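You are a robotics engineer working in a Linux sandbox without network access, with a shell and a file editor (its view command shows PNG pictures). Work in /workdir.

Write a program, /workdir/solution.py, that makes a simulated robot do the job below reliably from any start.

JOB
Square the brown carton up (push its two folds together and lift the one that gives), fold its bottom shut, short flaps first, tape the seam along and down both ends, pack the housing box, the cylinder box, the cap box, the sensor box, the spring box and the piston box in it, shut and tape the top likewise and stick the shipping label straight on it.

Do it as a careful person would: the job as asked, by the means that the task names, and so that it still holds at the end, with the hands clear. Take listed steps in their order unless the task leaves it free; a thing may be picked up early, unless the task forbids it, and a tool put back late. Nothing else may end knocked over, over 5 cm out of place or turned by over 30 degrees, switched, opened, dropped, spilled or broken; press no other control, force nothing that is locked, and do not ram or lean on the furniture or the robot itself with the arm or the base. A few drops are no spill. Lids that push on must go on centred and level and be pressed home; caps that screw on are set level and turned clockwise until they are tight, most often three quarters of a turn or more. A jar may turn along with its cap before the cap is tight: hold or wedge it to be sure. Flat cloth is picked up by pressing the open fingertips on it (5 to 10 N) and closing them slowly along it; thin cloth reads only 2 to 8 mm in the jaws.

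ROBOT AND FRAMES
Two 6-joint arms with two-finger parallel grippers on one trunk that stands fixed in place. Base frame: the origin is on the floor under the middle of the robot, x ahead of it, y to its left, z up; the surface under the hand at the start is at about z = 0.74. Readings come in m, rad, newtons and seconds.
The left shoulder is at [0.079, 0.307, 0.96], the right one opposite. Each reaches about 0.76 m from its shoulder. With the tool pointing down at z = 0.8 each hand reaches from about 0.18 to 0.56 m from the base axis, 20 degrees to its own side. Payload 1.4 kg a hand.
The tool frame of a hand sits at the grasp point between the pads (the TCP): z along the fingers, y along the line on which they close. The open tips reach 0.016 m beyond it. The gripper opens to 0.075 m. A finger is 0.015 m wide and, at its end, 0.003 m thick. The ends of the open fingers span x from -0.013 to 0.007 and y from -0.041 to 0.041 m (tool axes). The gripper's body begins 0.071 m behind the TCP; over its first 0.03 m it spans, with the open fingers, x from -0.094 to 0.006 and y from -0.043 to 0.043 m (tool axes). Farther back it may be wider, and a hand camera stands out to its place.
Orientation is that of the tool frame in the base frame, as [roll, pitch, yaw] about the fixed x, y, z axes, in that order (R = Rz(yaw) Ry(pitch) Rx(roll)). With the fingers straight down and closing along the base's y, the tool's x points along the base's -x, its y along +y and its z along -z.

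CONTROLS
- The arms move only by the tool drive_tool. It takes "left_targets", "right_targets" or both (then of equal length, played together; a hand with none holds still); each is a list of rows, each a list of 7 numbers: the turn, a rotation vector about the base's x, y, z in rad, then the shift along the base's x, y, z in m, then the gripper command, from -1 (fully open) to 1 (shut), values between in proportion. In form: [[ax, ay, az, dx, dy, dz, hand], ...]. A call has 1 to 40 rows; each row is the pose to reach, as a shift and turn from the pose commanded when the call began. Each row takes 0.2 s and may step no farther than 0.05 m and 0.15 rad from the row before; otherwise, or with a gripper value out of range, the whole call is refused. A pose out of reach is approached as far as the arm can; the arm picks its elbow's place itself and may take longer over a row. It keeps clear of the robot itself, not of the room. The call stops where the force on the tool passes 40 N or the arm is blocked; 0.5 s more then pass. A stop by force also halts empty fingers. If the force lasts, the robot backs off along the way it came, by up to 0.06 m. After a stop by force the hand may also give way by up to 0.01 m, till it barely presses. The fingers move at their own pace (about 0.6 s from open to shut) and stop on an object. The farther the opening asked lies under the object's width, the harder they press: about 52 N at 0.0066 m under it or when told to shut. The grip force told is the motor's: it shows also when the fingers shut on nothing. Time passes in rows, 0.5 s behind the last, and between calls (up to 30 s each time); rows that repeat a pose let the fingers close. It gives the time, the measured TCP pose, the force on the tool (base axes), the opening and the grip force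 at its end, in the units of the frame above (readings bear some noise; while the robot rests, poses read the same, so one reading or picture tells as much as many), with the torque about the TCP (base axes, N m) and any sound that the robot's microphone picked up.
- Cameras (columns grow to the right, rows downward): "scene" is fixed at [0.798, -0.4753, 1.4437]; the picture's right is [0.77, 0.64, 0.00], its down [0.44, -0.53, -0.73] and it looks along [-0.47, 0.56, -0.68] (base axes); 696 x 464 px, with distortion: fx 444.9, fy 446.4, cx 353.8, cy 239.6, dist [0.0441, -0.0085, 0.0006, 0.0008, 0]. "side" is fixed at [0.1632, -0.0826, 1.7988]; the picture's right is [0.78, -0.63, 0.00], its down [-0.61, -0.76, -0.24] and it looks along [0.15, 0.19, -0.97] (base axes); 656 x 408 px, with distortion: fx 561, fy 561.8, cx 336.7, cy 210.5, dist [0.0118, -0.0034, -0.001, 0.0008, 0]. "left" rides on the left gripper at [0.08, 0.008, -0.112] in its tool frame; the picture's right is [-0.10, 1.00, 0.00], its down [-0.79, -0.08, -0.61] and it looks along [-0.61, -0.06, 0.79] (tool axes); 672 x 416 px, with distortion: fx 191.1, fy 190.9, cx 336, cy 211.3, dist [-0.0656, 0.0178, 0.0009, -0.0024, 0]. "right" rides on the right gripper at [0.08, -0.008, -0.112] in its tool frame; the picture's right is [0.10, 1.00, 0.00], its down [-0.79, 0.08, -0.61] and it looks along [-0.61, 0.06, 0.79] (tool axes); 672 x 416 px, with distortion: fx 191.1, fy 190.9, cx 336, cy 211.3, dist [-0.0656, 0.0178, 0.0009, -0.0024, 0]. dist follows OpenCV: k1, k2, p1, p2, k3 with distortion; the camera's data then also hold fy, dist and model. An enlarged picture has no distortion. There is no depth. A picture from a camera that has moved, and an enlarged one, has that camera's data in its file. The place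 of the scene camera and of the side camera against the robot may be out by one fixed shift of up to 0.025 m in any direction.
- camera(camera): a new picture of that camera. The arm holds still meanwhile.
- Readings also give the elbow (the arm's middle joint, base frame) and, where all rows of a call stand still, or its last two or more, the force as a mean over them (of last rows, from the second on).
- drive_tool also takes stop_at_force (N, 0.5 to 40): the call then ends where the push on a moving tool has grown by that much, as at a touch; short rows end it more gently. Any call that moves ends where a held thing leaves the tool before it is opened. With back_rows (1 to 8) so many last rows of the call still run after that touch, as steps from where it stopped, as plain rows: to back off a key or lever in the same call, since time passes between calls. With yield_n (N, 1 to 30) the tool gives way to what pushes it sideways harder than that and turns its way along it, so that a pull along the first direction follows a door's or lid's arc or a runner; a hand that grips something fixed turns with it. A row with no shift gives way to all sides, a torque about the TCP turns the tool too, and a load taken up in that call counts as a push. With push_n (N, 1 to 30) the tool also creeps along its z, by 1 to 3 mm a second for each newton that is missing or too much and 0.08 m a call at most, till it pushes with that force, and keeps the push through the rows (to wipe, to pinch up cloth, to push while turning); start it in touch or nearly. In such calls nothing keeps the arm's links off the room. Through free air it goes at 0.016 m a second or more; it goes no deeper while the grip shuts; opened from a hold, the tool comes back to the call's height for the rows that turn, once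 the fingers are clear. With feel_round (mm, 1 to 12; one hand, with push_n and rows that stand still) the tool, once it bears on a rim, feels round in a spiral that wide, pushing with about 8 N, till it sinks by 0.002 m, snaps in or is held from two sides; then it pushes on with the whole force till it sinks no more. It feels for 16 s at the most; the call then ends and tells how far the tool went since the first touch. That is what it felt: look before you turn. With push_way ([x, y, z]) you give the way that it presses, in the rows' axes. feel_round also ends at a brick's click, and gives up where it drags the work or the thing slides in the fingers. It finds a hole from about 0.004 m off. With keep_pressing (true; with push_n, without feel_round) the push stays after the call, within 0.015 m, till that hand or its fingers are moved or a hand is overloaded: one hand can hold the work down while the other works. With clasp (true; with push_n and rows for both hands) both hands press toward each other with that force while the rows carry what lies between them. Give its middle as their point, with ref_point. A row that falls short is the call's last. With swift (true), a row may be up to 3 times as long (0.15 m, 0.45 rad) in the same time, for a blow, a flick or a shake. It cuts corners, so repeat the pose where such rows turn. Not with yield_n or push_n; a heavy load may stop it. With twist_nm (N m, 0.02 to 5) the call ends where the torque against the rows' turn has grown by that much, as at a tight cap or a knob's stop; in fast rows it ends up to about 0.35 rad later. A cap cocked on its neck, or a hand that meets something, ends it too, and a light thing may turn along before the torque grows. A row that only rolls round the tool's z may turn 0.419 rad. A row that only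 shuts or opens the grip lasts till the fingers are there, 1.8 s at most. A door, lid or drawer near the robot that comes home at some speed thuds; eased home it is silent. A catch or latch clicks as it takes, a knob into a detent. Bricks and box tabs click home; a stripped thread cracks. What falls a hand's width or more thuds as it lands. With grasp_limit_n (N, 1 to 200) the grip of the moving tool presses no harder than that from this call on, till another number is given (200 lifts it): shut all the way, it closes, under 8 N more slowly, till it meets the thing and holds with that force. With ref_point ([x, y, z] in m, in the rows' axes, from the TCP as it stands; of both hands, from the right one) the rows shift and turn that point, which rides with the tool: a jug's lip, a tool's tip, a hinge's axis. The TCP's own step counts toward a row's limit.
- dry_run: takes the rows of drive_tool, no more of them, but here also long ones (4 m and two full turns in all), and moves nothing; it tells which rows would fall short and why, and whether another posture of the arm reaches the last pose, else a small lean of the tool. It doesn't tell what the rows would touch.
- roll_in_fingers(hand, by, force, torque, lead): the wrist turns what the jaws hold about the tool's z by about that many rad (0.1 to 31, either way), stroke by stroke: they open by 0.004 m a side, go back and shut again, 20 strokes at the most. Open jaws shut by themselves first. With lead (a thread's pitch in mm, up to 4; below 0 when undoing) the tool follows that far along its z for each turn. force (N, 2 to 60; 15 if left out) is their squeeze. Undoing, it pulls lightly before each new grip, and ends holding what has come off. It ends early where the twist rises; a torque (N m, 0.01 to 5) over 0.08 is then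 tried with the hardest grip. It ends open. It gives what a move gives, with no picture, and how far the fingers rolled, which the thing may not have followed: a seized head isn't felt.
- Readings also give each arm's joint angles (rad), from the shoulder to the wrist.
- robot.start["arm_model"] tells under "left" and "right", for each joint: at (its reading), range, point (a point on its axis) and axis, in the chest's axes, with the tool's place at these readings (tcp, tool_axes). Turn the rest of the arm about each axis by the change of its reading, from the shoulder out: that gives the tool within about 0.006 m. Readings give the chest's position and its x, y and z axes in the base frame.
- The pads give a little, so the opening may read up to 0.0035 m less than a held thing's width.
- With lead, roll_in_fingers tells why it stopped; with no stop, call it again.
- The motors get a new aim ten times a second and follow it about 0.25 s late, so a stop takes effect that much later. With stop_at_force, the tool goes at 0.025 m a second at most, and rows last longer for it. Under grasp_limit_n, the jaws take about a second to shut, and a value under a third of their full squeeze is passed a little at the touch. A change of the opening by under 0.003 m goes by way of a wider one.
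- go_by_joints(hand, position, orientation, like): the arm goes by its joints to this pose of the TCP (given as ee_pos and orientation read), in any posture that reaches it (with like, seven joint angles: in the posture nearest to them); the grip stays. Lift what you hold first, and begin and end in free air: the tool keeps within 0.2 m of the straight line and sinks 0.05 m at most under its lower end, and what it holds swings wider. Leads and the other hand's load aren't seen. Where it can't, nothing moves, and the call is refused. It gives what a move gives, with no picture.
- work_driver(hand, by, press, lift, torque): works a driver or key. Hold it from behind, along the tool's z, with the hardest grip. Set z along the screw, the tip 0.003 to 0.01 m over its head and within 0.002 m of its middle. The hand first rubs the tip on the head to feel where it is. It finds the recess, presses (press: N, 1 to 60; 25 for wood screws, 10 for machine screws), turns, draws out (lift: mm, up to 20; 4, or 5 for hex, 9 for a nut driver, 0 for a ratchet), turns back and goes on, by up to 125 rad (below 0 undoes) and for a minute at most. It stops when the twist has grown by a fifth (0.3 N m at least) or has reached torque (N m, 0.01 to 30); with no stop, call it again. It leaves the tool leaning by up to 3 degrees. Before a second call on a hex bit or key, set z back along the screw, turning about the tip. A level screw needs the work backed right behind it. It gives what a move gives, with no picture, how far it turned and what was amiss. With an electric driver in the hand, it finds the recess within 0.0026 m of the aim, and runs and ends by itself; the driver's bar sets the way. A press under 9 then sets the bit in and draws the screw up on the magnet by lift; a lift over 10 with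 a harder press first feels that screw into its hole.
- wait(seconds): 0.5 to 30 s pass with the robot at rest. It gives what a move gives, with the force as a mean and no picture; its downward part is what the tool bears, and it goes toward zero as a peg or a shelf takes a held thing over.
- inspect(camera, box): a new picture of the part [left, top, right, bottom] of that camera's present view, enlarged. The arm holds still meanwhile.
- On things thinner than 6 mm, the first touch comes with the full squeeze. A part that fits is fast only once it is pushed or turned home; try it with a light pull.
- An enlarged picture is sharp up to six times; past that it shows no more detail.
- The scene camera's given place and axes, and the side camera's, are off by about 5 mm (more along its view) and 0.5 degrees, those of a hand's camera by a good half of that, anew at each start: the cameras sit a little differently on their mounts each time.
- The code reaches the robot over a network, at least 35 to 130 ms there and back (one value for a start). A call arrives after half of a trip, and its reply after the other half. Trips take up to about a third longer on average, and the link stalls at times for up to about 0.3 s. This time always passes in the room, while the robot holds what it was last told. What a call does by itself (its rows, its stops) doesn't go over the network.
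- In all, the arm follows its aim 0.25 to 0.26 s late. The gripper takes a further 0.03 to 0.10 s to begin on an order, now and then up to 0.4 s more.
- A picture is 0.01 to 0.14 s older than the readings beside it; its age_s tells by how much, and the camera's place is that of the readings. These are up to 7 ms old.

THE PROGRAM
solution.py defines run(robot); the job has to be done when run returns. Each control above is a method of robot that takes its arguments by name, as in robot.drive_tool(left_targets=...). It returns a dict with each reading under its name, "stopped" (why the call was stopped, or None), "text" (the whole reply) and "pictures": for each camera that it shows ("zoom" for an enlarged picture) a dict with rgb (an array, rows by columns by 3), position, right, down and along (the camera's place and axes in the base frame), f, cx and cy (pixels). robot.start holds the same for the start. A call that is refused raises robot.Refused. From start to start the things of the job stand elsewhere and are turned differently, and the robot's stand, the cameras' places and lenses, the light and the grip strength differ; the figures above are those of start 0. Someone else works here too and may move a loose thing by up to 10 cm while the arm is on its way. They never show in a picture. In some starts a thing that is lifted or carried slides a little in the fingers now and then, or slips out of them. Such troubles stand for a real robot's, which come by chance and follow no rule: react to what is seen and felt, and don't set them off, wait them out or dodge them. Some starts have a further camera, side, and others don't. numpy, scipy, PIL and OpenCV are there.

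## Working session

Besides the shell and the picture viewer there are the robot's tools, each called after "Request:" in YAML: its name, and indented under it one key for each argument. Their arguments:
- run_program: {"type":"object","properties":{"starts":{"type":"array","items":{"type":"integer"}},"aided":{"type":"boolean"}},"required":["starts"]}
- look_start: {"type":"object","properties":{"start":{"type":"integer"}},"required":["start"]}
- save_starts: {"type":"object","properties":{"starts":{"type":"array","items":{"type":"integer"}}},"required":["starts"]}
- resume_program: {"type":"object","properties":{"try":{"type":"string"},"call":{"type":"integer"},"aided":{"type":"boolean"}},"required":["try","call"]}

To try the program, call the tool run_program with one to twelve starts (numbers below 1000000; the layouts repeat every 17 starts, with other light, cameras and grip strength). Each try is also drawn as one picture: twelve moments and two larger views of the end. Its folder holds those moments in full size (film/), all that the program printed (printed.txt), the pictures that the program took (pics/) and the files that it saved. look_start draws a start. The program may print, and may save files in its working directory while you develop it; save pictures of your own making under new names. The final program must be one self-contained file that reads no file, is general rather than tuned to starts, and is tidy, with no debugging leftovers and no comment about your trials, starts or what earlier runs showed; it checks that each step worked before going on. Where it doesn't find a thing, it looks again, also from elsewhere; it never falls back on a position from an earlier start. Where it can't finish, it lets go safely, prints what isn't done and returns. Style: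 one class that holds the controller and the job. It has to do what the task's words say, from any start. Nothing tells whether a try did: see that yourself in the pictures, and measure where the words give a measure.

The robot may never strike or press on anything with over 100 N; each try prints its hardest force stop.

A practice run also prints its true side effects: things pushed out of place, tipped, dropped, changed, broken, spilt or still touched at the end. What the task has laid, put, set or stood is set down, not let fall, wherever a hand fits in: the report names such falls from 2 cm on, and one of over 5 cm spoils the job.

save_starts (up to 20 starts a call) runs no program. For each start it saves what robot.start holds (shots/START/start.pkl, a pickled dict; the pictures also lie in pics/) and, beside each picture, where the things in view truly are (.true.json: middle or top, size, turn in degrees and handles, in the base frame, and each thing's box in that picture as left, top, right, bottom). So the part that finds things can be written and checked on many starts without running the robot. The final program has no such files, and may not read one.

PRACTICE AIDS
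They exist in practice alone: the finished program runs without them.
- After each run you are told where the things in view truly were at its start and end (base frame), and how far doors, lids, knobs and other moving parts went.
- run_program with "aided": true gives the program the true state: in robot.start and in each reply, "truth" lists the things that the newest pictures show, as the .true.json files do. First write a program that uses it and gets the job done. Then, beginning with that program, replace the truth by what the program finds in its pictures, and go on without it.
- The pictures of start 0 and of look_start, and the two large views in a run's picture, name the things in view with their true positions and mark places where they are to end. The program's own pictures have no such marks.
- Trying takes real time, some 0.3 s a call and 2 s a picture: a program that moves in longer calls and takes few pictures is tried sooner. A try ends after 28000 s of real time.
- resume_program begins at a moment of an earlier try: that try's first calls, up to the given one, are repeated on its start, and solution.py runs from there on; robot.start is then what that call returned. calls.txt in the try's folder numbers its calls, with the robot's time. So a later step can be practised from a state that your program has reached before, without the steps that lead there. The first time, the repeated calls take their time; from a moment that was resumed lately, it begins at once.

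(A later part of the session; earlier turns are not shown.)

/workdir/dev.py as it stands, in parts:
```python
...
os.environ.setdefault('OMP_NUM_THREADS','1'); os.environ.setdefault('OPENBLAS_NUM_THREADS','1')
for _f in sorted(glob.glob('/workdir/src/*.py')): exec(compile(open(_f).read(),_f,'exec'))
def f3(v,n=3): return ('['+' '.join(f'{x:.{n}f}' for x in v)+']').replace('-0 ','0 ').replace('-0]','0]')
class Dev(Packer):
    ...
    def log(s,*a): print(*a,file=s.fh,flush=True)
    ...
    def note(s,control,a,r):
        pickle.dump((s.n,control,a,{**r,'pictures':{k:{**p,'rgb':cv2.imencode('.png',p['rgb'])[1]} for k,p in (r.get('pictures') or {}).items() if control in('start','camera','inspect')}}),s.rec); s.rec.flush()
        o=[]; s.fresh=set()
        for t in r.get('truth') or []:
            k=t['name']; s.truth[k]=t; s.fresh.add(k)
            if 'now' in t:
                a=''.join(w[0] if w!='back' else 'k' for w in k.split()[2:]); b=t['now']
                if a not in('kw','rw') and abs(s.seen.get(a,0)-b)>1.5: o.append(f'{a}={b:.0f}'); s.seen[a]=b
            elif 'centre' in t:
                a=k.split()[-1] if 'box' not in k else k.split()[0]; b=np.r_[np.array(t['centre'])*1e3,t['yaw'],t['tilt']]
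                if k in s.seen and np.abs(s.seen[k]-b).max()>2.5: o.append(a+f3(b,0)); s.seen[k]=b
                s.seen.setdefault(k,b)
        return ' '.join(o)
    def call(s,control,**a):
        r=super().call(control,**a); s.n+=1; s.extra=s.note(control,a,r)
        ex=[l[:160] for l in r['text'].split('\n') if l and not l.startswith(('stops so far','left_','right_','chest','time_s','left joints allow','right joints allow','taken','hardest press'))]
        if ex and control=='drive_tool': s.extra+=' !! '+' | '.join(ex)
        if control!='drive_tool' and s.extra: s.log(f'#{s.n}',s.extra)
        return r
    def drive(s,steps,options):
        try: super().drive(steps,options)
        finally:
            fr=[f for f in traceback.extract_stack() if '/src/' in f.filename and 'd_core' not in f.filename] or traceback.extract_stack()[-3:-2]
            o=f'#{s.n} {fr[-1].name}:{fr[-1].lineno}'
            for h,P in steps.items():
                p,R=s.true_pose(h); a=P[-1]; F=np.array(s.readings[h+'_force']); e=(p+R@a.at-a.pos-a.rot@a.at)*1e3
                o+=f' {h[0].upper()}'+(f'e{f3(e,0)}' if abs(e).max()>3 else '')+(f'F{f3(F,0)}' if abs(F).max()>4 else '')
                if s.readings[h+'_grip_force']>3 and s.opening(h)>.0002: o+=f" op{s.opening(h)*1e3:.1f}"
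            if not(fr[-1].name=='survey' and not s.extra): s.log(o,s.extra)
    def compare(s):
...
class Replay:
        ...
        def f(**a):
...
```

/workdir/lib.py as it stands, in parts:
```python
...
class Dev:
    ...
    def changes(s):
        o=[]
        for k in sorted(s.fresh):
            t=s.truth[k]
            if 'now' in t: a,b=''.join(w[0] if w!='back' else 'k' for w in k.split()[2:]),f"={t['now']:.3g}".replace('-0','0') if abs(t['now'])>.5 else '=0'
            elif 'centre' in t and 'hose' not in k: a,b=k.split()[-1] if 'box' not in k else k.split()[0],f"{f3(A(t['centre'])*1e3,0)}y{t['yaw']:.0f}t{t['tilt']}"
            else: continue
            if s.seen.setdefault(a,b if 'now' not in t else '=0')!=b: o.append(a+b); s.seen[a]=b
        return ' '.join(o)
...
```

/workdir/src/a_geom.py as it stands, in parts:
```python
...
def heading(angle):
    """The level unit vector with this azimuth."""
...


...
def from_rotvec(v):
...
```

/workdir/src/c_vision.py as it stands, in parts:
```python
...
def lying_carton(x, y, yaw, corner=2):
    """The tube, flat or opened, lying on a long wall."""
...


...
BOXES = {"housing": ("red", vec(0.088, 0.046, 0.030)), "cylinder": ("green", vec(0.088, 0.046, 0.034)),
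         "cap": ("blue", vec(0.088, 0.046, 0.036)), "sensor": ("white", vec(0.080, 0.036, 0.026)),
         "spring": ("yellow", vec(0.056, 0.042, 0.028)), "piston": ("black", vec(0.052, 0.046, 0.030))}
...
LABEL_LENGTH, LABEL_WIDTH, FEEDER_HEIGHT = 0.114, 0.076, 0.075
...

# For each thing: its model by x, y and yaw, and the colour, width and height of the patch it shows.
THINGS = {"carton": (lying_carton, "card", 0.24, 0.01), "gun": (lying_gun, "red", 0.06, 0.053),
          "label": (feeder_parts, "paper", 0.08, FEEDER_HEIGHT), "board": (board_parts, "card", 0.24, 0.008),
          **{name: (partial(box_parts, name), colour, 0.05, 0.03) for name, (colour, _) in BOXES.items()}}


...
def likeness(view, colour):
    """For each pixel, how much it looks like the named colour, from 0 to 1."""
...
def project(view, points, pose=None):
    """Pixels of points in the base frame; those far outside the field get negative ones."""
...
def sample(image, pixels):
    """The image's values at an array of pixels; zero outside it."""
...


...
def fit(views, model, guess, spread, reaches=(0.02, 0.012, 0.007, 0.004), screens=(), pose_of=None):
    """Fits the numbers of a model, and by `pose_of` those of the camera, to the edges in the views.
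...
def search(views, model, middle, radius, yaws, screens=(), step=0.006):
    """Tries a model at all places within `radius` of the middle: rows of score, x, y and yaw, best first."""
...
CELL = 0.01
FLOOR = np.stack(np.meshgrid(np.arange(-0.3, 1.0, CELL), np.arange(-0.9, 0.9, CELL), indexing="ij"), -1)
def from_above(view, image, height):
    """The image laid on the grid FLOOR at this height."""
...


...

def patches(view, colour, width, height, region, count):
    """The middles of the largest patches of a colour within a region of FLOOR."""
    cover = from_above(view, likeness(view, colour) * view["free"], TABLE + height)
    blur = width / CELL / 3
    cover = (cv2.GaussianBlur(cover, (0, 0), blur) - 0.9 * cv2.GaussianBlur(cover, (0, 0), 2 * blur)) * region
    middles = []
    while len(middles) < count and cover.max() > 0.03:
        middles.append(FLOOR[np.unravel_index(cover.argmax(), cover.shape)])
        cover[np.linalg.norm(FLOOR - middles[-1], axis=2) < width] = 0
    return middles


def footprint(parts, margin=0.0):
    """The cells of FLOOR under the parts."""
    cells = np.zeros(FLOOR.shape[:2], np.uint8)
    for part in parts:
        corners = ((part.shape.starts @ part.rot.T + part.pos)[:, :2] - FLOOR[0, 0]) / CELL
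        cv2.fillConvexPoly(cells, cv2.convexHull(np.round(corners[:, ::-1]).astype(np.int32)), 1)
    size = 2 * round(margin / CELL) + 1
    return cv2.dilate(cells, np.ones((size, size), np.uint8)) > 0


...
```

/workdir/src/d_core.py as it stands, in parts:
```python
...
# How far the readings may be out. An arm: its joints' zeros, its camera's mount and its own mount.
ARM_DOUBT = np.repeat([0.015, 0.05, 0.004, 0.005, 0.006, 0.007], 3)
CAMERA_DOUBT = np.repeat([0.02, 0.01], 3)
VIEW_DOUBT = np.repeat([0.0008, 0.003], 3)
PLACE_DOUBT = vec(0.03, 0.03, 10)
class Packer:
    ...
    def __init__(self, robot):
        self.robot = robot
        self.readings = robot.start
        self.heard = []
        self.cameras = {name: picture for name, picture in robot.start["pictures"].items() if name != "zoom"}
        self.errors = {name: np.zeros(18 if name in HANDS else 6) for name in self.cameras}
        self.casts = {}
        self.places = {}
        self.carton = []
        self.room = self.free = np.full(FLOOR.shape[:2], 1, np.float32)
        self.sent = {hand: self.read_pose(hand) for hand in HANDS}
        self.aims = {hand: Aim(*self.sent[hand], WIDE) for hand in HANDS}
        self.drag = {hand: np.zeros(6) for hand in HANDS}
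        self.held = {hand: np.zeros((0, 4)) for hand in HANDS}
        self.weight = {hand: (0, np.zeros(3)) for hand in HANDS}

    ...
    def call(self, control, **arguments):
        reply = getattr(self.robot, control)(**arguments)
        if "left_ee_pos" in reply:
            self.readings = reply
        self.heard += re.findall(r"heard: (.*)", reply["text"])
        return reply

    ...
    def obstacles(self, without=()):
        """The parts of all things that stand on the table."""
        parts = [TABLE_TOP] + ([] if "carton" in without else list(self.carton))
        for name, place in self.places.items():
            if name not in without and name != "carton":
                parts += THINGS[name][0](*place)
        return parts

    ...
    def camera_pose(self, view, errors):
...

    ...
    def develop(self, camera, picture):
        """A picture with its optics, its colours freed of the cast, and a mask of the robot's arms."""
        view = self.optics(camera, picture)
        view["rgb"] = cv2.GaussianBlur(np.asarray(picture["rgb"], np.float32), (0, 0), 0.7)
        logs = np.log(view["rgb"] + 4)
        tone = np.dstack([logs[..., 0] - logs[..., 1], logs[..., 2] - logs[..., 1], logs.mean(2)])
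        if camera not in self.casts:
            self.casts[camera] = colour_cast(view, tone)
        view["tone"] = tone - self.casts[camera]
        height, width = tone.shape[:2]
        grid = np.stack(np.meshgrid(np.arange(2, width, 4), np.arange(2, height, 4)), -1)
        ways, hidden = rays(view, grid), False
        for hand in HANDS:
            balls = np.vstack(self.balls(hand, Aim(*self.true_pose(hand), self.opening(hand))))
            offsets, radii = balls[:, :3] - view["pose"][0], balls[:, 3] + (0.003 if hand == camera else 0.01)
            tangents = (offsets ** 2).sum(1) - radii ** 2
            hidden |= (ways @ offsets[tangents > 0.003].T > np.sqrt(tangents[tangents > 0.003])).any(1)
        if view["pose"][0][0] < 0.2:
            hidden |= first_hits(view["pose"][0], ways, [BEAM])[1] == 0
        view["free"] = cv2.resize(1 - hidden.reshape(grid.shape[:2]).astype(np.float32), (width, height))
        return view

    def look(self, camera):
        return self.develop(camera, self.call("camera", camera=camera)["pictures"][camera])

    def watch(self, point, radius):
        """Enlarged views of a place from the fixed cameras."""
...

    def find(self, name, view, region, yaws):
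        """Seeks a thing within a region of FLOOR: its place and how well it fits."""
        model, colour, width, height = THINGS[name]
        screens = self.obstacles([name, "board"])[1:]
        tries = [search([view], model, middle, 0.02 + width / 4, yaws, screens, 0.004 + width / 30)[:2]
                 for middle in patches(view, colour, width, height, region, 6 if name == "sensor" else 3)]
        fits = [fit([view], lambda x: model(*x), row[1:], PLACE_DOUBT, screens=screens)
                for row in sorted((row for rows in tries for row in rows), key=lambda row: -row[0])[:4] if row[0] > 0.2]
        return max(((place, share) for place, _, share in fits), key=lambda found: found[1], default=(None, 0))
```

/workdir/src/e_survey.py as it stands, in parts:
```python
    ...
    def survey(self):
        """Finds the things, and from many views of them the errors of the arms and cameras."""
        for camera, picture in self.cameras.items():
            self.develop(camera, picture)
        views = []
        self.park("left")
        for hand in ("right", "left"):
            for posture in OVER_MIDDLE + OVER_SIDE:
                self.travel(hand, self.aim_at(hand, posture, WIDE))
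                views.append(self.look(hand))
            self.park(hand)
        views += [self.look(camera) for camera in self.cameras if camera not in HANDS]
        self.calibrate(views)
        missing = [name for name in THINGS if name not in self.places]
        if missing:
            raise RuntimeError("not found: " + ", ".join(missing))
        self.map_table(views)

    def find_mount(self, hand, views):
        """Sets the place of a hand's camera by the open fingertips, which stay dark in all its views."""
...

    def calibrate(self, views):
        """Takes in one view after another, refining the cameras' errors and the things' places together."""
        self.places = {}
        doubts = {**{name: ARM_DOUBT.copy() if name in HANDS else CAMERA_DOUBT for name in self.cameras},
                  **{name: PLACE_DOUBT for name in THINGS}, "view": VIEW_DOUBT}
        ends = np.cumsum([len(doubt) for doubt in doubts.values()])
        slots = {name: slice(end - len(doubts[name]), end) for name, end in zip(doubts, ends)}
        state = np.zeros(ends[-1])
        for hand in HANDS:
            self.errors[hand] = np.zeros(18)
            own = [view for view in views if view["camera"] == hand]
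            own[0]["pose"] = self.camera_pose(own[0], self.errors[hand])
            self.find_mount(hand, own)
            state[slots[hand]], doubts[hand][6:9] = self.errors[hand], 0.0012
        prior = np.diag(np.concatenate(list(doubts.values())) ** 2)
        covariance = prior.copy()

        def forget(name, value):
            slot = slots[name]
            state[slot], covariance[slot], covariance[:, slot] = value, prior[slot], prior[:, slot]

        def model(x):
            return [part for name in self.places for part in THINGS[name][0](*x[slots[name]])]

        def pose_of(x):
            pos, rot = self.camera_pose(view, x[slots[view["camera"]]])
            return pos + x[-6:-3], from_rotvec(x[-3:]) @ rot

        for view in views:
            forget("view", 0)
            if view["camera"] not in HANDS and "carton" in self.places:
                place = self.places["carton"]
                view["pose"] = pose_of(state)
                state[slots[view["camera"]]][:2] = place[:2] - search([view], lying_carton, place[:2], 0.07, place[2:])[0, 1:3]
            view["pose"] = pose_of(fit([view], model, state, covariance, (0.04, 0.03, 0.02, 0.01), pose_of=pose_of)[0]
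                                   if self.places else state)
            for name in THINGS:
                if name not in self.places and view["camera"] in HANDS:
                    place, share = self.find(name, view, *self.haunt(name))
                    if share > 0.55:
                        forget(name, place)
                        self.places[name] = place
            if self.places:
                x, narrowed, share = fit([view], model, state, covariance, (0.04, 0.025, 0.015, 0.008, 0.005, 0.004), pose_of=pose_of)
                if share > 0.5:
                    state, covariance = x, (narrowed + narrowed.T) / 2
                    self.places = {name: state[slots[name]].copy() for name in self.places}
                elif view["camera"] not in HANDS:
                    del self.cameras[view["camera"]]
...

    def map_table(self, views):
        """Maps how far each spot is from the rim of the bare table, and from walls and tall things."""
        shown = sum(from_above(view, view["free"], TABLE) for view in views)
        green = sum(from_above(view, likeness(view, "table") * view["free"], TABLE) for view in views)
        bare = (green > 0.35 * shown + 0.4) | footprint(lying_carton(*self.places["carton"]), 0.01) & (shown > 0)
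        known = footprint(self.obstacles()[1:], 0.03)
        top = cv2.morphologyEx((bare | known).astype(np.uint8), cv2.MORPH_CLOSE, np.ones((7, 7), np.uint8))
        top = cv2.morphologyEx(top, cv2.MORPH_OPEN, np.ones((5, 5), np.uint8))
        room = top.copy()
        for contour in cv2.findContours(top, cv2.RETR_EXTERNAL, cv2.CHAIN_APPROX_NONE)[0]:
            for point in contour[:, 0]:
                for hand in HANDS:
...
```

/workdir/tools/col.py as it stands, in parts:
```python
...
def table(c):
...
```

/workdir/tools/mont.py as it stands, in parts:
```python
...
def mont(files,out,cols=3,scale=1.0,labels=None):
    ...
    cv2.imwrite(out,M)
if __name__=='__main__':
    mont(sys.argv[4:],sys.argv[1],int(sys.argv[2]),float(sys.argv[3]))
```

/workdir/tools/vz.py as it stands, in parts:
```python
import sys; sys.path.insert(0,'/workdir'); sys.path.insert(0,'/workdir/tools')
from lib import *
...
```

```bash
cd /workdir; python3 - <<'E'
s=open('dev.py').read()
s=s.replace("""for _f in sorted(glob.glob('/workdir/src/*.py')): exec(compile(open(_f).read(),_f,'exec'))""","""SRC=''.join(open(_f).read() for _f in sorted(glob.glob('/workdir/src/*.py'))); open('job.py','w').write(SRC); exec(compile(SRC,os.path.abspath('job.py'),'exec'))""")
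s=s.replace("""if '/src/' in f.filename and 'd_core' not in f.filename]""","""if f.filename.endswith('job.py') and f.name not in('move','travel','drive','settle')]""")
open('dev.py','w').write(s)
E
time python3 tools/fake.py 3
```

```text
#1 park:784 L 
#22 park:784 R 
#42 park:784 L 
Traceback (most recent call last):
  File "/workdir/solution.py", line 5, in run
    try: d.survey()
         ~~~~~~~~^^
  File "/workdir/job.py", line 868, in survey
    raise RuntimeError("not found: " + ", ".join(missing))
RuntimeError: not found: housing, cylinder, cap, sensor, spring, piston

err 
=== survey call 44 t=122 real=18

real	0m17.939s
user	0m17.493s
sys	0m0.402s
```

Request:
run_program:
  starts: [2,161,10,15]
  aided: true

```text
start 2: the program ran to its end; ended at 129 s after 45 calls; force stops 0; side effects: none; picture: runs/047_start2/film.png
truly, at the start (base frame, m): brown carton middle [0.302, -0.127, 0.742], turned -128.0 degrees; housing box middle [0.389, 0.109, 0.763], turned 47.0 degrees; brown carton inside top [0.271, -0.103, 0.818], turned -128.0 degrees; cylinder box middle [0.481, 0.201, 0.765], turned 42.0 degrees; cap box middle [0.445, 0.053, 0.766], turned 44.0 degrees; sensor box middle [0.537, 0.144, 0.761], turned 48.0 degrees; spring box middle [0.496, 0.001, 0.762], turned 49.0 degrees; piston box middle [0.589, 0.092, 0.763], turned 43.0 degrees; shipping label middle [0.139, -0.533, 0.815], turned -150.0 degrees; brown carton front top flap middle [0.368, -0.179, 0.742], turned to 0.0 degrees (shut 90.0, open 0.0); brown carton back top flap middle [0.276, -0.297, 0.751], turned to 0.0 degrees (shut 90.0, open 0.0); brown carton left top flap middle [0.386, -0.149, 0.748], turned to 0.0 degrees (shut 90.0, open 0.0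); brown carton back wall middle [0.21, -0.246, 0.751], turned to 178.0 degrees (shut 90.0, open 0.0); brown carton left wall middle [0.323, -0.1, 0.748], turned to 2.0 degrees (shut 90.0, open 0.0); brown carton front bottom flap middle [0.236, -0.076, 0.742], turned to 0.0 degrees (shut 90.0, open 0.0); brown carton back bottom flap middle [0.144, -0.194, 0.751], turned to 0.0 degrees (shut 90.0, open 0.0)
truly, at the end (base frame, m): housing box middle [0.389, 0.109, 0.763], turned 47.0 degrees; brown carton inside top [0.271, -0.103, 0.818], turned -128.0 degrees; cylinder box middle [0.481, 0.201, 0.765], turned 42.0 degrees; cap box middle [0.445, 0.053, 0.766], turned 44.0 degrees; sensor box middle [0.537, 0.144, 0.761], turned 48.0 degrees; spring box middle [0.496, 0.001, 0.762], turned 49.0 degrees; piston box middle [0.589, 0.092, 0.763], turned 43.0 degrees; shipping label middle [0.139, -0.533, 0.815], turned -150.0 degrees; brown carton back top flap middle [0.276, -0.297, 0.751], turned to 0.0 degrees (shut 90.0, open 0.0); brown carton back wall middle [0.21, -0.246, 0.751], turned to 178.0 degrees (shut 90.0, open 0.0); label feeder middle [0.152, -0.556, 0.777], turned -150.0 degrees; brown carton back bottom flap middle [0.144, -0.194, 0.751], turned to 0.0 degrees (shut 90.0, open 0.0); brown carton front top flap middle [0.368, -0.179, 0.742], turned to 0.0 degrees (shut 90.0, open 0.0); brown carton left top flap middle [0.386, -0.149, 0.748], turned to 0.0 degrees (shut 90.0, open 0.0); carton leaflet middle [0.562, -0.431, 0.873], turned -145.0 degrees; brown carton left wall middle [0.323, -0.1, 0.748], turned to 2.0 degrees (shut 90.0, open 0.0)
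truly, parts that move: brown carton front top flap turns from 90 (shut) to 0 (open) degrees: 0 at the start, 0 to 0 on the way, 0 at the end; brown carton back top flap turns from 90 (shut) to 0 (open) degrees: 0 at the start, 0 to 0 on the way, 0 at the end; brown carton left top flap turns from 90 (shut) to 0 (open) degrees: 0 at the start, 0 to 0 on the way, 0 at the end; brown carton back wall turns from 90 (shut) to 0 (open) degrees: 178 at the start, 178 to 178 on the way, 178 at the end; brown carton left wall turns from 90 (shut) to 0 (open) degrees: 2 at the start, 2 to 2 on the way, 2 at the end; brown carton front bottom flap turns from 90 (shut) to 0 (open) degrees: 0 at the start, 0 to 0 on the way, 0 at the end; brown carton back bottom flap turns from 90 (shut) to 0 (open) degrees: 0 at the start, 0 to 0 on the way, 0 at the end; brown carton left bottom flap turns from 90 (shut) to 0 (open) degrees: 0 at the start, 0 to 0 on the way, 0 at the end

start 161: the program ran to its end; ended at 128 s after 45 calls; force stops 0; side effects: none; picture: runs/047_start161/film.png
truly, at the start (base frame, m): brown carton middle [0.449, -0.041, 0.742], turned -93.0 degrees; housing box middle [0.449, 0.144, 0.763], turned 171.0 degrees; brown carton inside top [0.409, -0.039, 0.818], turned -93.0 degrees; cylinder box middle [0.321, 0.17, 0.765], turned 166.0 degrees; cap box middle [0.465, 0.223, 0.766], turned 168.0 degrees; sensor box middle [0.337, 0.248, 0.761], turned 172.0 degrees; spring box middle [0.479, 0.295, 0.762], turned 173.0 degrees; piston box middle [0.351, 0.32, 0.763], turned 167.0 degrees; shipping label middle [0.57, -0.389, 0.815], turned -103.0 degrees; order board middle [0.399, 0.241, 0.744], turned 169.0 degrees;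 brown carton front bottom flap middle [0.365, -0.037, 0.742], turned to 0.0 degrees (shut 90.0, open 0.0); brown carton left bottom flap middle [0.371, -0.002, 0.748], turned to 0.0 degrees (shut 90.0, open 0.0); brown carton back bottom flap middle [0.357, -0.187, 0.751], turned to 0.0 degrees (shut 90.0, open 0.0); brown carton right bottom flap middle [0.36, -0.222, 0.744], turned to -0.0 degrees (shut 90.0, open 0.0); brown carton left wall middle [0.45, -0.006, 0.748], turned to 2.0 degrees (shut 90.0, open 0.0); brown carton back wall middle [0.441, -0.191, 0.751], turned to 178.0 degrees (shut 90.0, open 0.0)
truly, at the end (base frame, m): brown carton middle [0.449, -0.041, 0.742], turned -93.0 degrees; housing box middle [0.449, 0.144, 0.763], turned 171.0 degrees; brown carton inside top [0.409, -0.039, 0.818], turned -93.0 degrees; cylinder box middle [0.321, 0.17, 0.765], turned 166.0 degrees; cap box middle [0.465, 0.223, 0.766], turned 168.0 degrees; sensor box middle [0.337, 0.248, 0.761], turned 172.0 degrees; spring box middle [0.479, 0.295, 0.762], turned 173.0 degrees; piston box middle [0.351, 0.32, 0.763], turned 167.0 degrees; shipping label middle [0.57, -0.389, 0.815], turned -103.0 degrees; brown carton right bottom flap middle [0.36, -0.222, 0.744], turned to -0.0 degrees (shut 90.0, open 0.0); order board middle [0.399, 0.241, 0.744], turned 169.0 degrees; brown carton back bottom flap middle [0.357, -0.187, 0.751], turned to 0.0 degrees (shut 90.0, open 0.0); red tape gun middle [0.397, -0.536, 0.769], turned -97.0 degrees; brown carton right wall middle [0.439, -0.226, 0.744], turned to 2.0 degrees (shut 90.0, open 0.0); brown carton back wall middle [0.441, -0.191, 0.751], turned to 178.0 degrees (shut 90.0, open 0.0); brown carton right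 top flap middle [0.519, -0.23, 0.744], turned to -0.0 degrees (shut 90.0, open 0.0)
truly, parts that move: brown carton front bottom flap turns from 90 (shut) to 0 (open) degrees: 0 at the start, 0 to 0 on the way, 0 at the end; brown carton left bottom flap turns from 90 (shut) to 0 (open) degrees: 0 at the start, 0 to 0 on the way, 0 at the end; brown carton back bottom flap turns from 90 (shut) to 0 (open) degrees: 0 at the start, 0 to 0 on the way, 0 at the end; brown carton right bottom flap turns from 90 (shut) to 0 (open) degrees: -0 at the start, -0 to -0 on the way, -0 at the end; brown carton left wall turns from 90 (shut) to 0 (open) degrees: 2 at the start, 2 to 2 on the way, 2 at the end; brown carton back wall turns from 90 (shut) to 0 (open) degrees: 178 at the start, 178 to 178 on the way, 178 at the end; brown carton right wall turns from 90 (shut) to 0 (open) degrees: 2 at the start, 2 to 2 on the way, 2 at the end; brown carton left top flap turns from 90 (shut) to 0 (open) degrees: 0 at the start, 0 to 0 on the way, 0 at the end

start 10: the program ran to its end; ended at 124 s after 44 calls; force stops 0; side effects: none; picture: runs/047_start10/film.png
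truly, at the start (base frame, m): brown carton middle [0.342, 0.166, 0.742], turned -91.0 degrees; housing box middle [0.381, 0.54, 0.763], turned -89.0 degrees; brown carton inside top [0.303, 0.167, 0.818], turned -91.0 degrees; cylinder box middle [0.379, 0.41, 0.765], turned -94.0 degrees; cap box middle [0.301, 0.542, 0.766], turned -92.0 degrees; sensor box middle [0.299, 0.412, 0.761], turned -88.0 degrees; spring box middle [0.228, 0.543, 0.762], turned -87.0 degrees; piston box middle [0.226, 0.413, 0.763], turned -93.0 degrees; shipping label middle [0.48, -0.303, 0.815], turned -110.0 degrees; brown carton back bottom flap middle [0.255, 0.018, 0.751], turned to 0.0 degrees (shut 90.0, open 0.0); brown carton back wall middle [0.339, 0.016, 0.751], turned to 178.0 degrees (shut 90.0, open 0.0); brown carton front bottom flap middle [0.259, 0.168, 0.742], turned to 0.1 degrees (shut 90.0, open 0.0); brown carton back top flap middle [0.423, 0.014, 0.751], turned to 0.0 degrees (shut 90.0, open 0.0); brown carton left bottom flap middle [0.263, 0.203, 0.748], turned to 0.0 degrees (shut 90.0, open 0.0); brown carton left wall middle [0.343, 0.201, 0.748], turned to 2.0 degrees (shut 90.0, open 0.0); brown carton front top flap middle [0.426, 0.164, 0.742], turned to 0.1 degrees (shut 90.0, open 0.0)
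truly, at the end (base frame, m): housing box middle [0.381, 0.54, 0.763], turned -89.0 degrees; brown carton inside top [0.303, 0.167, 0.818], turned -91.0 degrees; cylinder box middle [0.379, 0.41, 0.765], turned -94.0 degrees; cap box middle [0.301, 0.542, 0.766], turned -92.0 degrees; sensor box middle [0.299, 0.412, 0.761], turned -88.0 degrees; spring box middle [0.228, 0.543, 0.762], turned -87.0 degrees; piston box middle [0.226, 0.413, 0.763], turned -93.0 degrees; shipping label middle [0.48, -0.303, 0.815], turned -110.0 degrees; red tape gun middle [0.306, -0.344, 0.769], turned -74.0 degrees; order board middle [0.295, 0.474, 0.744], turned -91.0 degrees; brown carton left bottom flap middle [0.263, 0.203, 0.748], turned to 0.0 degrees (shut 90.0, open 0.0); brown carton left wall middle [0.343, 0.201, 0.748], turned to 2.0 degrees (shut 90.0, open 0.0); brown carton front bottom flap middle [0.259, 0.168, 0.742], turned to 0.1 degrees (shut 90.0, open 0.0); brown carton left top flap middle [0.423, 0.199, 0.748], turned to 0.0 degrees (shut 90.0, open 0.0); label feeder middle [0.504, -0.312, 0.777], turned -110.0 degrees; hose plug middle [0.498, -0.422, 0.746], turned -90.0 degrees
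truly, parts that move: brown carton back bottom flap turns from 90 (shut) to 0 (open) degrees: 0 at the start, 0 to 0 on the way, 0 at the end; brown carton back wall turns from 90 (shut) to 0 (open) degrees: 178 at the start, 178 to 178 on the way, 178 at the end; brown carton front bottom flap turns from 90 (shut) to 0 (open) degrees: 0.1 at the start, 0.1 to 0.1 on the way, 0.1 at the end; brown carton back top flap turns from 90 (shut) to 0 (open) degrees: 0 at the start, 0 to 0 on the way, 0 at the end; brown carton left bottom flap turns from 90 (shut) to 0 (open) degrees: 0 at the start, 0 to 0 on the way, 0 at the end; brown carton left wall turns from 90 (shut) to 0 (open) degrees: 2 at the start, 2 to 2 on the way, 2 at the end; brown carton front top flap turns from 90 (shut) to 0 (open) degrees: 0.1 at the start, 0.1 to 0.1 on the way, 0.1 at the end; brown carton right wall turns from 90 (shut) to 0 (open) degrees: 2 at the start, 2 to 2 on the way, 2 at the end

start 15: the program ran to its end; ended at 132 s after 45 calls; force stops 0; side effects: none; picture: runs/047_start15/film.png
truly, at the start (base frame, m): brown carton middle [0.443, -0.098, 0.742], turned -47.0 degrees; housing box middle [0.343, 0.139, 0.763], turned 93.0 degrees; brown carton inside top [0.414, -0.125, 0.818], turned -47.0 degrees; cylinder box middle [0.339, 0.269, 0.765], turned 88.0 degrees; cap box middle [0.423, 0.141, 0.766], turned 90.0 degrees; sensor box middle [0.419, 0.271, 0.761], turned 94.0 degrees; spring box middle [0.496, 0.143, 0.762], turned 95.0 degrees; piston box middle [0.492, 0.273, 0.763], turned 89.0 degrees; shipping label middle [0.583, -0.47, 0.815], turned -122.0 degrees; brown carton left bottom flap middle [0.361, -0.127, 0.748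], turned to 0.0 degrees (shut 90.0, open 0.0); order board middle [0.426, 0.209, 0.744], turned 91.0 degrees; brown carton front bottom flap middle [0.382, -0.155, 0.742], turned to 0.0 degrees (shut 90.0, open 0.0); brown carton left wall middle [0.419, -0.072, 0.748], turned to 2.0 degrees (shut 90.0, open 0.0); brown carton left top flap middle [0.478, -0.018, 0.748], turned to 0.0 degrees (shut 90.0, open 0.0); brown carton front top flap middle [0.505, -0.041, 0.742], turned to 0.0 degrees (shut 90.0, open 0.0); brown carton back bottom flap middle [0.484, -0.265, 0.751], turned to 0.0 degrees (shut 90.0, open 0.0)
truly, at the end (base frame, m): brown carton middle [0.443, -0.098, 0.742], turned -47.0 degrees; housing box middle [0.343, 0.139, 0.763], turned 93.0 degrees; brown carton inside top [0.414, -0.125, 0.818], turned -47.0 degrees; cylinder box middle [0.339, 0.269, 0.765], turned 88.0 degrees; cap box middle [0.423, 0.141, 0.766], turned 90.0 degrees; sensor box middle [0.419, 0.271, 0.761], turned 94.0 degrees; spring box middle [0.496, 0.143, 0.762], turned 95.0 degrees; piston box middle [0.492, 0.273, 0.763], turned 89.0 degrees; shipping label middle [0.583, -0.47, 0.815], turned -122.0 degrees; red tape gun middle [0.407, -0.517, 0.769], turned -87.0 degrees; order board middle [0.426, 0.209, 0.744], turned 91.0 degrees; brown carton back bottom flap middle [0.484, -0.265, 0.751], turned to 0.0 degrees (shut 90.0, open 0.0); brown carton front bottom flap middle [0.382, -0.155, 0.742], turned to 0.0 degrees (shut 90.0, open 0.0); brown carton left bottom flap middle [0.361, -0.127, 0.748], turned to 0.0 degrees (shut 90.0, open 0.0); brown carton right bottom flap middle [0.51, -0.288, 0.744], turned to -0.0 degrees (shut 90.0, open 0.0); brown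 carton back wall middle [0.545, -0.208, 0.751], turned to 178.0 degrees (shut 90.0, open 0.0)
truly, parts that move: brown carton left bottom flap turns from 90 (shut) to 0 (open) degrees: 0 at the start, 0 to 0 on the way, 0 at the end; brown carton front bottom flap turns from 90 (shut) to 0 (open) degrees: 0 at the start, 0 to 0 on the way, 0 at the end; brown carton left wall turns from 90 (shut) to 0 (open) degrees: 2 at the start, 2 to 2 on the way, 2 at the end; brown carton left top flap turns from 90 (shut) to 0 (open) degrees: 0 at the start, 0 to 0 on the way, 0 at the end; brown carton front top flap turns from 90 (shut) to 0 (open) degrees: 0 at the start, 0 to 0 on the way, 0 at the end; brown carton back bottom flap turns from 90 (shut) to 0 (open) degrees: 0 at the start, 0 to 0 on the way, 0 at the end; brown carton back wall turns from 90 (shut) to 0 (open) degrees: 178 at the start, 178 to 178 on the way, 178 at the end; brown carton right bottom flap turns from 90 (shut) to 0 (open) degrees: -0 at the start, -0 to -0 on the way, -0 at the end
```

```bash
cd /workdir; for r in $(ls -d runs/* | tail -4); do echo $r; grep -v park $r/log.txt | cut -c1-300; done
```

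```text
runs/047_start10
#9 survey:861 R plug[498 -458 746 90 90]
#10 plug[498 -422 746 -90 90]
#19 survey:861 R plug[498 -458 746 90 90] plug[498 -487 746 -90 90]
#20 plug[498 -422 746 -90 90] plug[498 -458 746 90 90] plug[498 -487 746 -90 90]
#39 survey:861 L plug[498 492 746 90 90] plug[498 528 746 -90 90] plug[498 557 746 90 90]
#40 survey:861 L plug[498 492 746 90 90] plug[498 528 746 -90 90] plug[498 557 746 90 90]
#41 plug[498 492 746 90 90] plug[498 528 746 -90 90] plug[498 557 746 90 90]
err  car[-1 0 0] gun[0 0 0] lab[-3 1 -180] boa[0 2 0] hou[2 3 1] sen[0 1 0] spr[-1 0 -1] cyl[-1 1 0] pis[0 1 0] cap[0 2 0]
=== survey call 44 t=123 real=111
runs/047_start15
#29 survey:861 L plug[648 328 746 -90 90]
#30 survey:861 L plug[648 292 746 90 90]
#39 plug[648 328 746 -90 90]
#40 survey:861 L plug[648 393 746 -90 90]
Traceback (most recent call last):
  File "solution.py", line 5, in run
    try: d.survey()
         ~~~~~~~~^^
  File "/workdir/runs/047_start15/job.py", line 868, in survey
    raise RuntimeError("not found: " + ", ".join(missing))
RuntimeError: not found: housing, cylinder, cap, spring, piston

err  car[12 -1 0] lab[11 -1 180] boa[114 -400 43] sen[343 -525 68] gun[12 -2 0]
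=== survey call 45 t=132 real=114
runs/047_start161
#29 survey:861 L plug[598 378 746 -90 90]
#30 survey:861 L plug[598 342 746 90 90] plug[598 378 746 -90 90]
#31 plug[598 342 746 90 90] plug[598 378 746 -90 90]
#38 survey:861 L plug[598 342 746 90 90]
#39 plug[598 378 746 -90 90]
#40 survey:861 L plug[598 407 746 90 90] plug[598 443 746 -90 90]
#41 survey:861 L plug[598 407 746 90 90] plug[598 443 746 -90 90]
#42 plug[598 407 746 90 90]
Traceback (most recent call last):
  File "solution.py", line 5, in run
    try: d.survey()
         ~~~~~~~~^^
  File "/workdir/runs/047_start161/job.py", line 868, in survey
    raise RuntimeError("not found: " + ", ".join(missing))
RuntimeError: not found: housing, cylinder, cap, sensor, spring

err  boa[53 -406 -81] car[6 -1 1] lab[7 0 0] pis[266 -678 89] gun[47 -47 -112]
=== survey call 45 t=128 real=112
runs/047_start2
#2 survey:861 R  !! head pan, tilt: [-0.511, 1.138]
#4 survey:861 RF[1 6 2]  !! head pan, tilt: [-0.511, 1.138]
#6 survey:861 Re[1 0 -3]F[-5 -4 -4]  !! head pan, tilt: [-0.511, 1.138]
#8 survey:861 RF[4 0 1]  !! head pan, tilt: [-0.511, 1.138]
#9 survey:861 R  !! head pan, tilt: [-0.511, 1.138]
#11 survey:861 R  !! head pan, tilt: [-0.511, 1.138]
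#13 survey:861 R  !! head pan, tilt: [-0.511, 1.138]
#15 survey:861 R  !! head pan, tilt: [-0.511, 1.138]
#17 survey:861 R  !! head pan, tilt: [-0.511, 1.138]
#19 survey:861 R  !! head pan, tilt: [-0.511, 1.138]
#20 survey:861 R  !! head pan, tilt: [-0.511, 1.138]
#23 survey:861 L  !! head pan, tilt: [-0.511, 1.138]
#25 survey:861 L  !! head pan, tilt: [-0.511, 1.138]
#27 survey:861 L  !! head pan, tilt: [-0.511, 1.138]
#29 survey:861 L  !! head pan, tilt: [-0.511, 1.138]
#30 survey:861 L  !! head pan, tilt: [-0.511, 1.138]
#32 survey:861 L  !! head pan, tilt: [-0.511, 1.138]
#34 survey:861 L  !! head pan, tilt: [-0.511, 1.138]
#36 survey:861 L  !! head pan, tilt: [-0.513, 1.138]
#38 survey:861 L  !! head pan, tilt: [-0.511, 1.138]
#40 survey:861 LF[4 -1 1]  !! head pan, tilt: [-0.511, 1.138]
#41 survey:861 L  !! head pan, tilt: [-0.511, 1.138]
Traceback (most recent call last):
  File "solution.py", line 5, in run
    try: d.survey()
         ~~~~~~~~^^
  File "/workdir/runs/047_start2/job.py", line 868, in survey
    raise RuntimeError("not found: " + ", ".join(missing))
RuntimeError: not found: gun, label, housing, cylinder, cap, sensor, spring, piston

err  car[272 322 -7] boa[-217 -241 8]
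=== survey call 45 t=128 real=115
```

```bash
cd /workdir; python3 - <<'E'
s=open('dev.py').read()
s=s.replace("'taken','hardest press'","'taken','hardest press','head pan'").replace("elif 'centre' in t:","elif 'centre' in t and 'hose' not in k:").replace("fr[-1].name=='survey'","fr[-1].name in('survey','park')")
open('dev.py','w').write(s)
s=open('src/c_vision.py').read()
a=s.index('def patches'); b=s.index('def footprint')
s=s[:a]+'''def mosaic(views, colour, height):
    """For each cell of FLOOR, how much it looks like the colour at this height above the table."""
    like = sum(from_above(view, likeness(view, colour) * view["free"], TABLE + height) for view in views)
    return like / (sum(from_above(view, view["free"], TABLE + height) for view in views) + 0.3)


def patches(cover, width, region, count):
    """The middles of the clearest patches of about this width within a region of FLOOR."""
    blur = width / CELL / 3
    cover = (cv2.GaussianBlur(cover, (0, 0), blur) - 0.9 * cv2.GaussianBlur(cover, (0, 0), 2 * blur)) * region
    middles = []
    while len(middles) < count and cover.max() > 0.03:
        middles.append(FLOOR[np.unravel_index(cover.argmax(), cover.shape)])
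        cover[np.linalg.norm(FLOOR - middles[-1], axis=2) < width] = 0
    return middles


def best_views(views, point, radius, count):
    """The views that show most of a disc round the point, and largest."""
    def worth(view):
        ring = project(view, [point + radius * heading(angle) for angle in range(0, 360, 30)])
        free = sample(view["free"], ring).mean()
        return free ** 4 * np.sqrt(cv2.contourArea(np.clip(ring, 0, 700).astype(np.float32)))

    return sorted(views, key=worth, reverse=True)[:count]


'''+s[b:]
s=s.replace('''# For each thing: its model by x, y and yaw, and the colour, width and height of the patch it shows.
THINGS = {"carton": (lying_carton, "card", 0.24, 0.01), "gun": (lying_gun, "red", 0.06, 0.053),
          "label": (feeder_parts, "paper", 0.08, FEEDER_HEIGHT), "board": (board_parts, "card", 0.24, 0.008),
          **{name: (partial(box_parts, name), colour, 0.05, 0.03) for name, (colour, _) in BOXES.items()}}
''','''# A thing's model by x, y and yaw; the colour, width and height of the patch that it shows; how many
# such patches are worth a closer look; and the yaws to try.
Thing = namedtuple("Thing", "model colour width height patches yaws")
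THINGS = {"carton": Thing(lying_carton, "card", 0.24, 0.01, 1, range(-180, 0, 6)),
          "board": Thing(board_parts, "card", 0.24, 0.008, 1, range(-180, 0, 6)),
          **{name: Thing(partial(box_parts, name), colour, 0.05, 0.025, 4, range(-180, 0, 12))
             for name, (colour, _) in sorted(BOXES.items(), key=lambda item: item[1][0] == "white")},
          "gun": Thing(lying_gun, "red", 0.09, 0.053, 2, range(-180, 180, 6)),
          "label": Thing(feeder_parts, "paper", 0.08, FEEDER_HEIGHT, 4, range(-110, 70, 10))}
''')
open('src/c_vision.py','w').write(s)
s=open('src/d_core.py').read()
a=s.index('    def find(')
s=s[:a]+'''    def find(self, name, views, region):
        """Seeks a thing within a region of FLOOR and gives its place, or None."""
        thing, screens = THINGS[name], self.obstacles([name, "board"])[1:]
        best, best_share = None, 0.45
        for middle in patches(mosaic(views, thing.colour, thing.height) * region, thing.width, region, thing.patches):
            near = best_views(views, vec(*middle, TABLE + thing.height), 0.7 * thing.width, 2)
            rough = search(near, thing.model, middle, 0.015 + thing.width / 3, thing.yaws, screens, 0.004 + thing.width / 30)
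            for score, *guess in rough[:2]:
                place, _, share = fit(near, lambda x: thing.model(*x), guess, PLACE_DOUBT, screens=screens)
                if score > 0.15 and share > best_share:
                    best, best_share = place, share
        return best

'''
s=s.replace('THINGS[name][0](','THINGS[name].model(')
open('src/d_core.py','w').write(s)
s=open('src/e_survey.py').read()
s=s.replace('THINGS[name][0](','THINGS[name].model(')
s=s.replace('''        self.calibrate(views)
        missing''','''        for hand in HANDS:
            self.find_mount(hand, [view for view in views if view["camera"] == hand])
        middle = patches(mosaic(views, "card", 0.01), 0.24, self.haunt("carton"), 1)
        for view in views if middle else ():
            place = self.find("carton", [view], np.linalg.norm(FLOOR - middle[0], axis=2) < 0.2)
            if place is not None:
                self.places["carton"] = place
                self.calibrate(views)
                break
        for name in list(THINGS)[1:]:
            place = self.find(name, views, self.haunt(name))
            if place is not None:
                self.places[name] = place
        missing''').replace("        self.map_table(views)","        self.calibrate(views)\n        self.carton = lying_carton(*self.places[\"carton\"])\n        self.map_table(views)")
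a=s.index('    def calibrate'); b=s.index('    def map_table')
s=s[:a]+'''    def calibrate(self, views):
        """Takes in one view after another, refining the cameras' errors and the things' places together."""
        doubts = {**{name: ARM_DOUBT if name in HANDS else CAMERA_DOUBT for name in self.errors},
                  **{name: PLACE_DOUBT for name in self.places}, "view": VIEW_DOUBT}
        ends = np.cumsum([len(doubt) for doubt in doubts.values()])
        slots = {name: slice(end - len(doubts[name]), end) for name, end in zip(doubts, ends)}
        state = np.concatenate([*self.errors.values(), *self.places.values(), np.zeros(6)])
        prior = np.diag(np.concatenate(list(doubts.values())) ** 2)
        covariance = prior.copy()
        reaches = (0.015, 0.008, 0.004) if len(self.places) > 1 else (0.05, 0.04, 0.025, 0.012, 0.006)

        def model(x):
            return [part for name in self.places for part in THINGS[name].model(*x[slots[name]])]

        def pose_of(x):
            pos, rot = self.camera_pose(view, x[slots[view["camera"]]])
            return pos + x[-6:-3], from_rotvec(x[-3:]) @ rot

        for view in views:
            state[-6:], covariance[-6:], covariance[:, -6:] = 0, prior[-6:], prior[:, -6:]
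            if view["camera"] not in HANDS:
                place, view["pose"] = state[slots["carton"]], pose_of(state)
                seen = search([view], lying_carton, place[:2], 0.07, place[2:])[0]
                state[slots[view["camera"]]][:2] += place[:2] - seen[1:3]
            x, narrowed, view["share"] = fit([view], model, state, covariance, reaches, pose_of=pose_of)
            if view["share"] > 0.5:
                state, covariance = x, (narrowed + narrowed.T) / 2
        self.places = {name: state[slots[name]] for name in self.places}
        self.errors = {name: state[slots[name]] for name in self.errors}
        for view in views:
            view["pose"] = self.camera_pose(view, self.errors[view["camera"]])

    def haunt(self, name):
        """The region of FLOOR in which to seek a thing at first."""
        region = np.minimum(*(np.linalg.norm(FLOOR - SHOULDER[hand][:2], axis=2) for hand in HANDS)) < 0.7
        for other, place in self.places.items():
            covered = footprint(THINGS[other].model(*place))
            region &= covered if name in BOXES and other == "board" else ~covered
        return region

'''+s[b:]
s=s.replace('''        shown = sum(from_above(view, view["free"], TABLE) for view in views)
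        green = sum(from_above(view, likeness(view, "table") * view["free"], TABLE) for view in views)
        bare = (green > 0.35 * shown + 0.4) | footprint(lying_carton(*self.places["carton"]), 0.01) & (shown > 0)
''','''        bare = (mosaic(views, "table", 0) > 0.3) | footprint(self.carton, 0.01)
''')
open('src/e_survey.py','w').write(s)
s=open('src/d_core.py').read().replace("[0.015, 0.05, 0.004, 0.005","[0.015, 0.05, 0.0012, 0.005"); open('src/d_core.py','w').write(s)
E
cat > tools/resurvey.py <<'E'
import sys; sys.path.insert(0,'/workdir'); sys.path.insert(0,'/workdir/tools')
from dev import *
from mont import mont
from multiprocessing import Pool
class D(Dev):
    def travel(s,*a): pass
    def look(s,c):
        for n,k,a,r in s.robot.it:
            if 'left_ee_pos' in r: s.readings=r
            s.note(k,a,r)
            if k=='camera': v=s.develop(c,r['pictures'][c]); s.V.append(v); return v
def one(run):
    run=os.path.abspath(run); os.makedirs(f'/tmp/m{os.getpid()}',exist_ok=True); cwd=os.getcwd(); os.chdir(f'/tmp/m{os.getpid()}'); t=time.time()
    d=D(Replay(run)); d.V=[]
    try: d.survey()
    except Exception as e: d.log(traceback.format_exc()[-200:])
    d.compare(); print(run[-14:],round(time.time()-t),open('log.txt').read().strip(),'\n   ',''.join(str(min(9,int(v.get('share',0)*10))) for v in d.V),f3(d.errors['left'][6:9]*1e3,0),f3(d.errors['right'][6:9]*1e3,0)); os.chdir(cwd)
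    w=sum(from_above(v,v['free'],TABLE) for v in d.V); im=sum(from_above(v,v['rgb']*v['free'][...,None],TABLE) for v in d.V)/(w[...,None]+1e-3)
    im[(d.room>0)&(d.room<.012)]=(255,0,255); im[(d.free>0)&(d.free<.012)]=(255,255,0)
    im=cv2.resize(im[::-1,::-1,::-1].astype(np.uint8),None,fx=3,fy=3,interpolation=cv2.INTER_NEAREST)
    for p in d.obstacles()[1:]:
        c=((p.shape.starts@p.rot.T+p.pos)[:,:2]); c=np.c_[(.895-c[:,1]),(.995-c[:,0])]*300; cv2.polylines(im,[cv2.convexHull(c.astype(np.int32))],True,(0,0,255))
    cv2.putText(im,run.split('start')[-1],(3,18),0,.6,(0,255,255),2)
    return im[:350]
if __name__=='__main__': mont(Pool(2).map(one,sys.argv[1:]),'/workdir/v/a.png',2 if len(sys.argv)<6 else 3)
E
rm -f v/a.png; python3 tools/resurvey.py runs/047*
```

```text
ns/047_start10 8 ine 15, in one
    try: d.survey()
         ~~~~~~~~^^
  File "/workdir/job.py", line 903, in survey
    raise RuntimeError("not found: " + ", ".join(missing))
RuntimeError: not found: board, housing

err  car[-2 -1 0] cyl[-4 0 0] cap[-2 -2 -1] spr[0 -3 -1] pis[-529 309 47] sen[-2 -1 0] gun[0 -3 -1] lab[-2 -4 -1] 
    98988990589898988699 [-5 -2 2] [-6 1 8]
s/047_start161 7 try: d.survey()
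         ~~~~~~~~^^
  File "/workdir/job.py", line 903, in survey
    raise RuntimeError("not found: " + ", ".join(missing))
RuntimeError: not found: board, spring, piston, gun, label

err  car[58 -83 -90] hou[-3 -8 0] cyl[-1 -8 -2] cap[-10 -45 -5] sen[-2 -10 -2] 
    63431243554223300053 [-2 1 5] [2 2 -2]
ns/047_start15 12 err  car[12 -2 0] boa[12 2 1] hou[10 0 1] cyl[10 1 1] cap[11 0 1] spr[-8 -3 0] pis[12 2 1] sen[11 2 1] gun[11 -1 0] lab[11 -1 -1] 
    77867778677868778688 [0 1 -5] [-3 1 -3]
uns/047_start2 7 15, in one
    try: d.survey()
         ~~~~~~~~^^
  File "/workdir/job.py", line 903, in survey
    raise RuntimeError("not found: " + ", ".join(missing))
RuntimeError: not found: piston, gun, label

err  car[-10 -1 0] boa[-8 -1 -1] hou[-8 -2 -1] cyl[-9 -4 0] cap[-8 -3 -1] spr[-8 -3 -2] sen[-8 -5 -1] 
    88788695689789980097 [-2 -2 3] [-2 0 -1]
```

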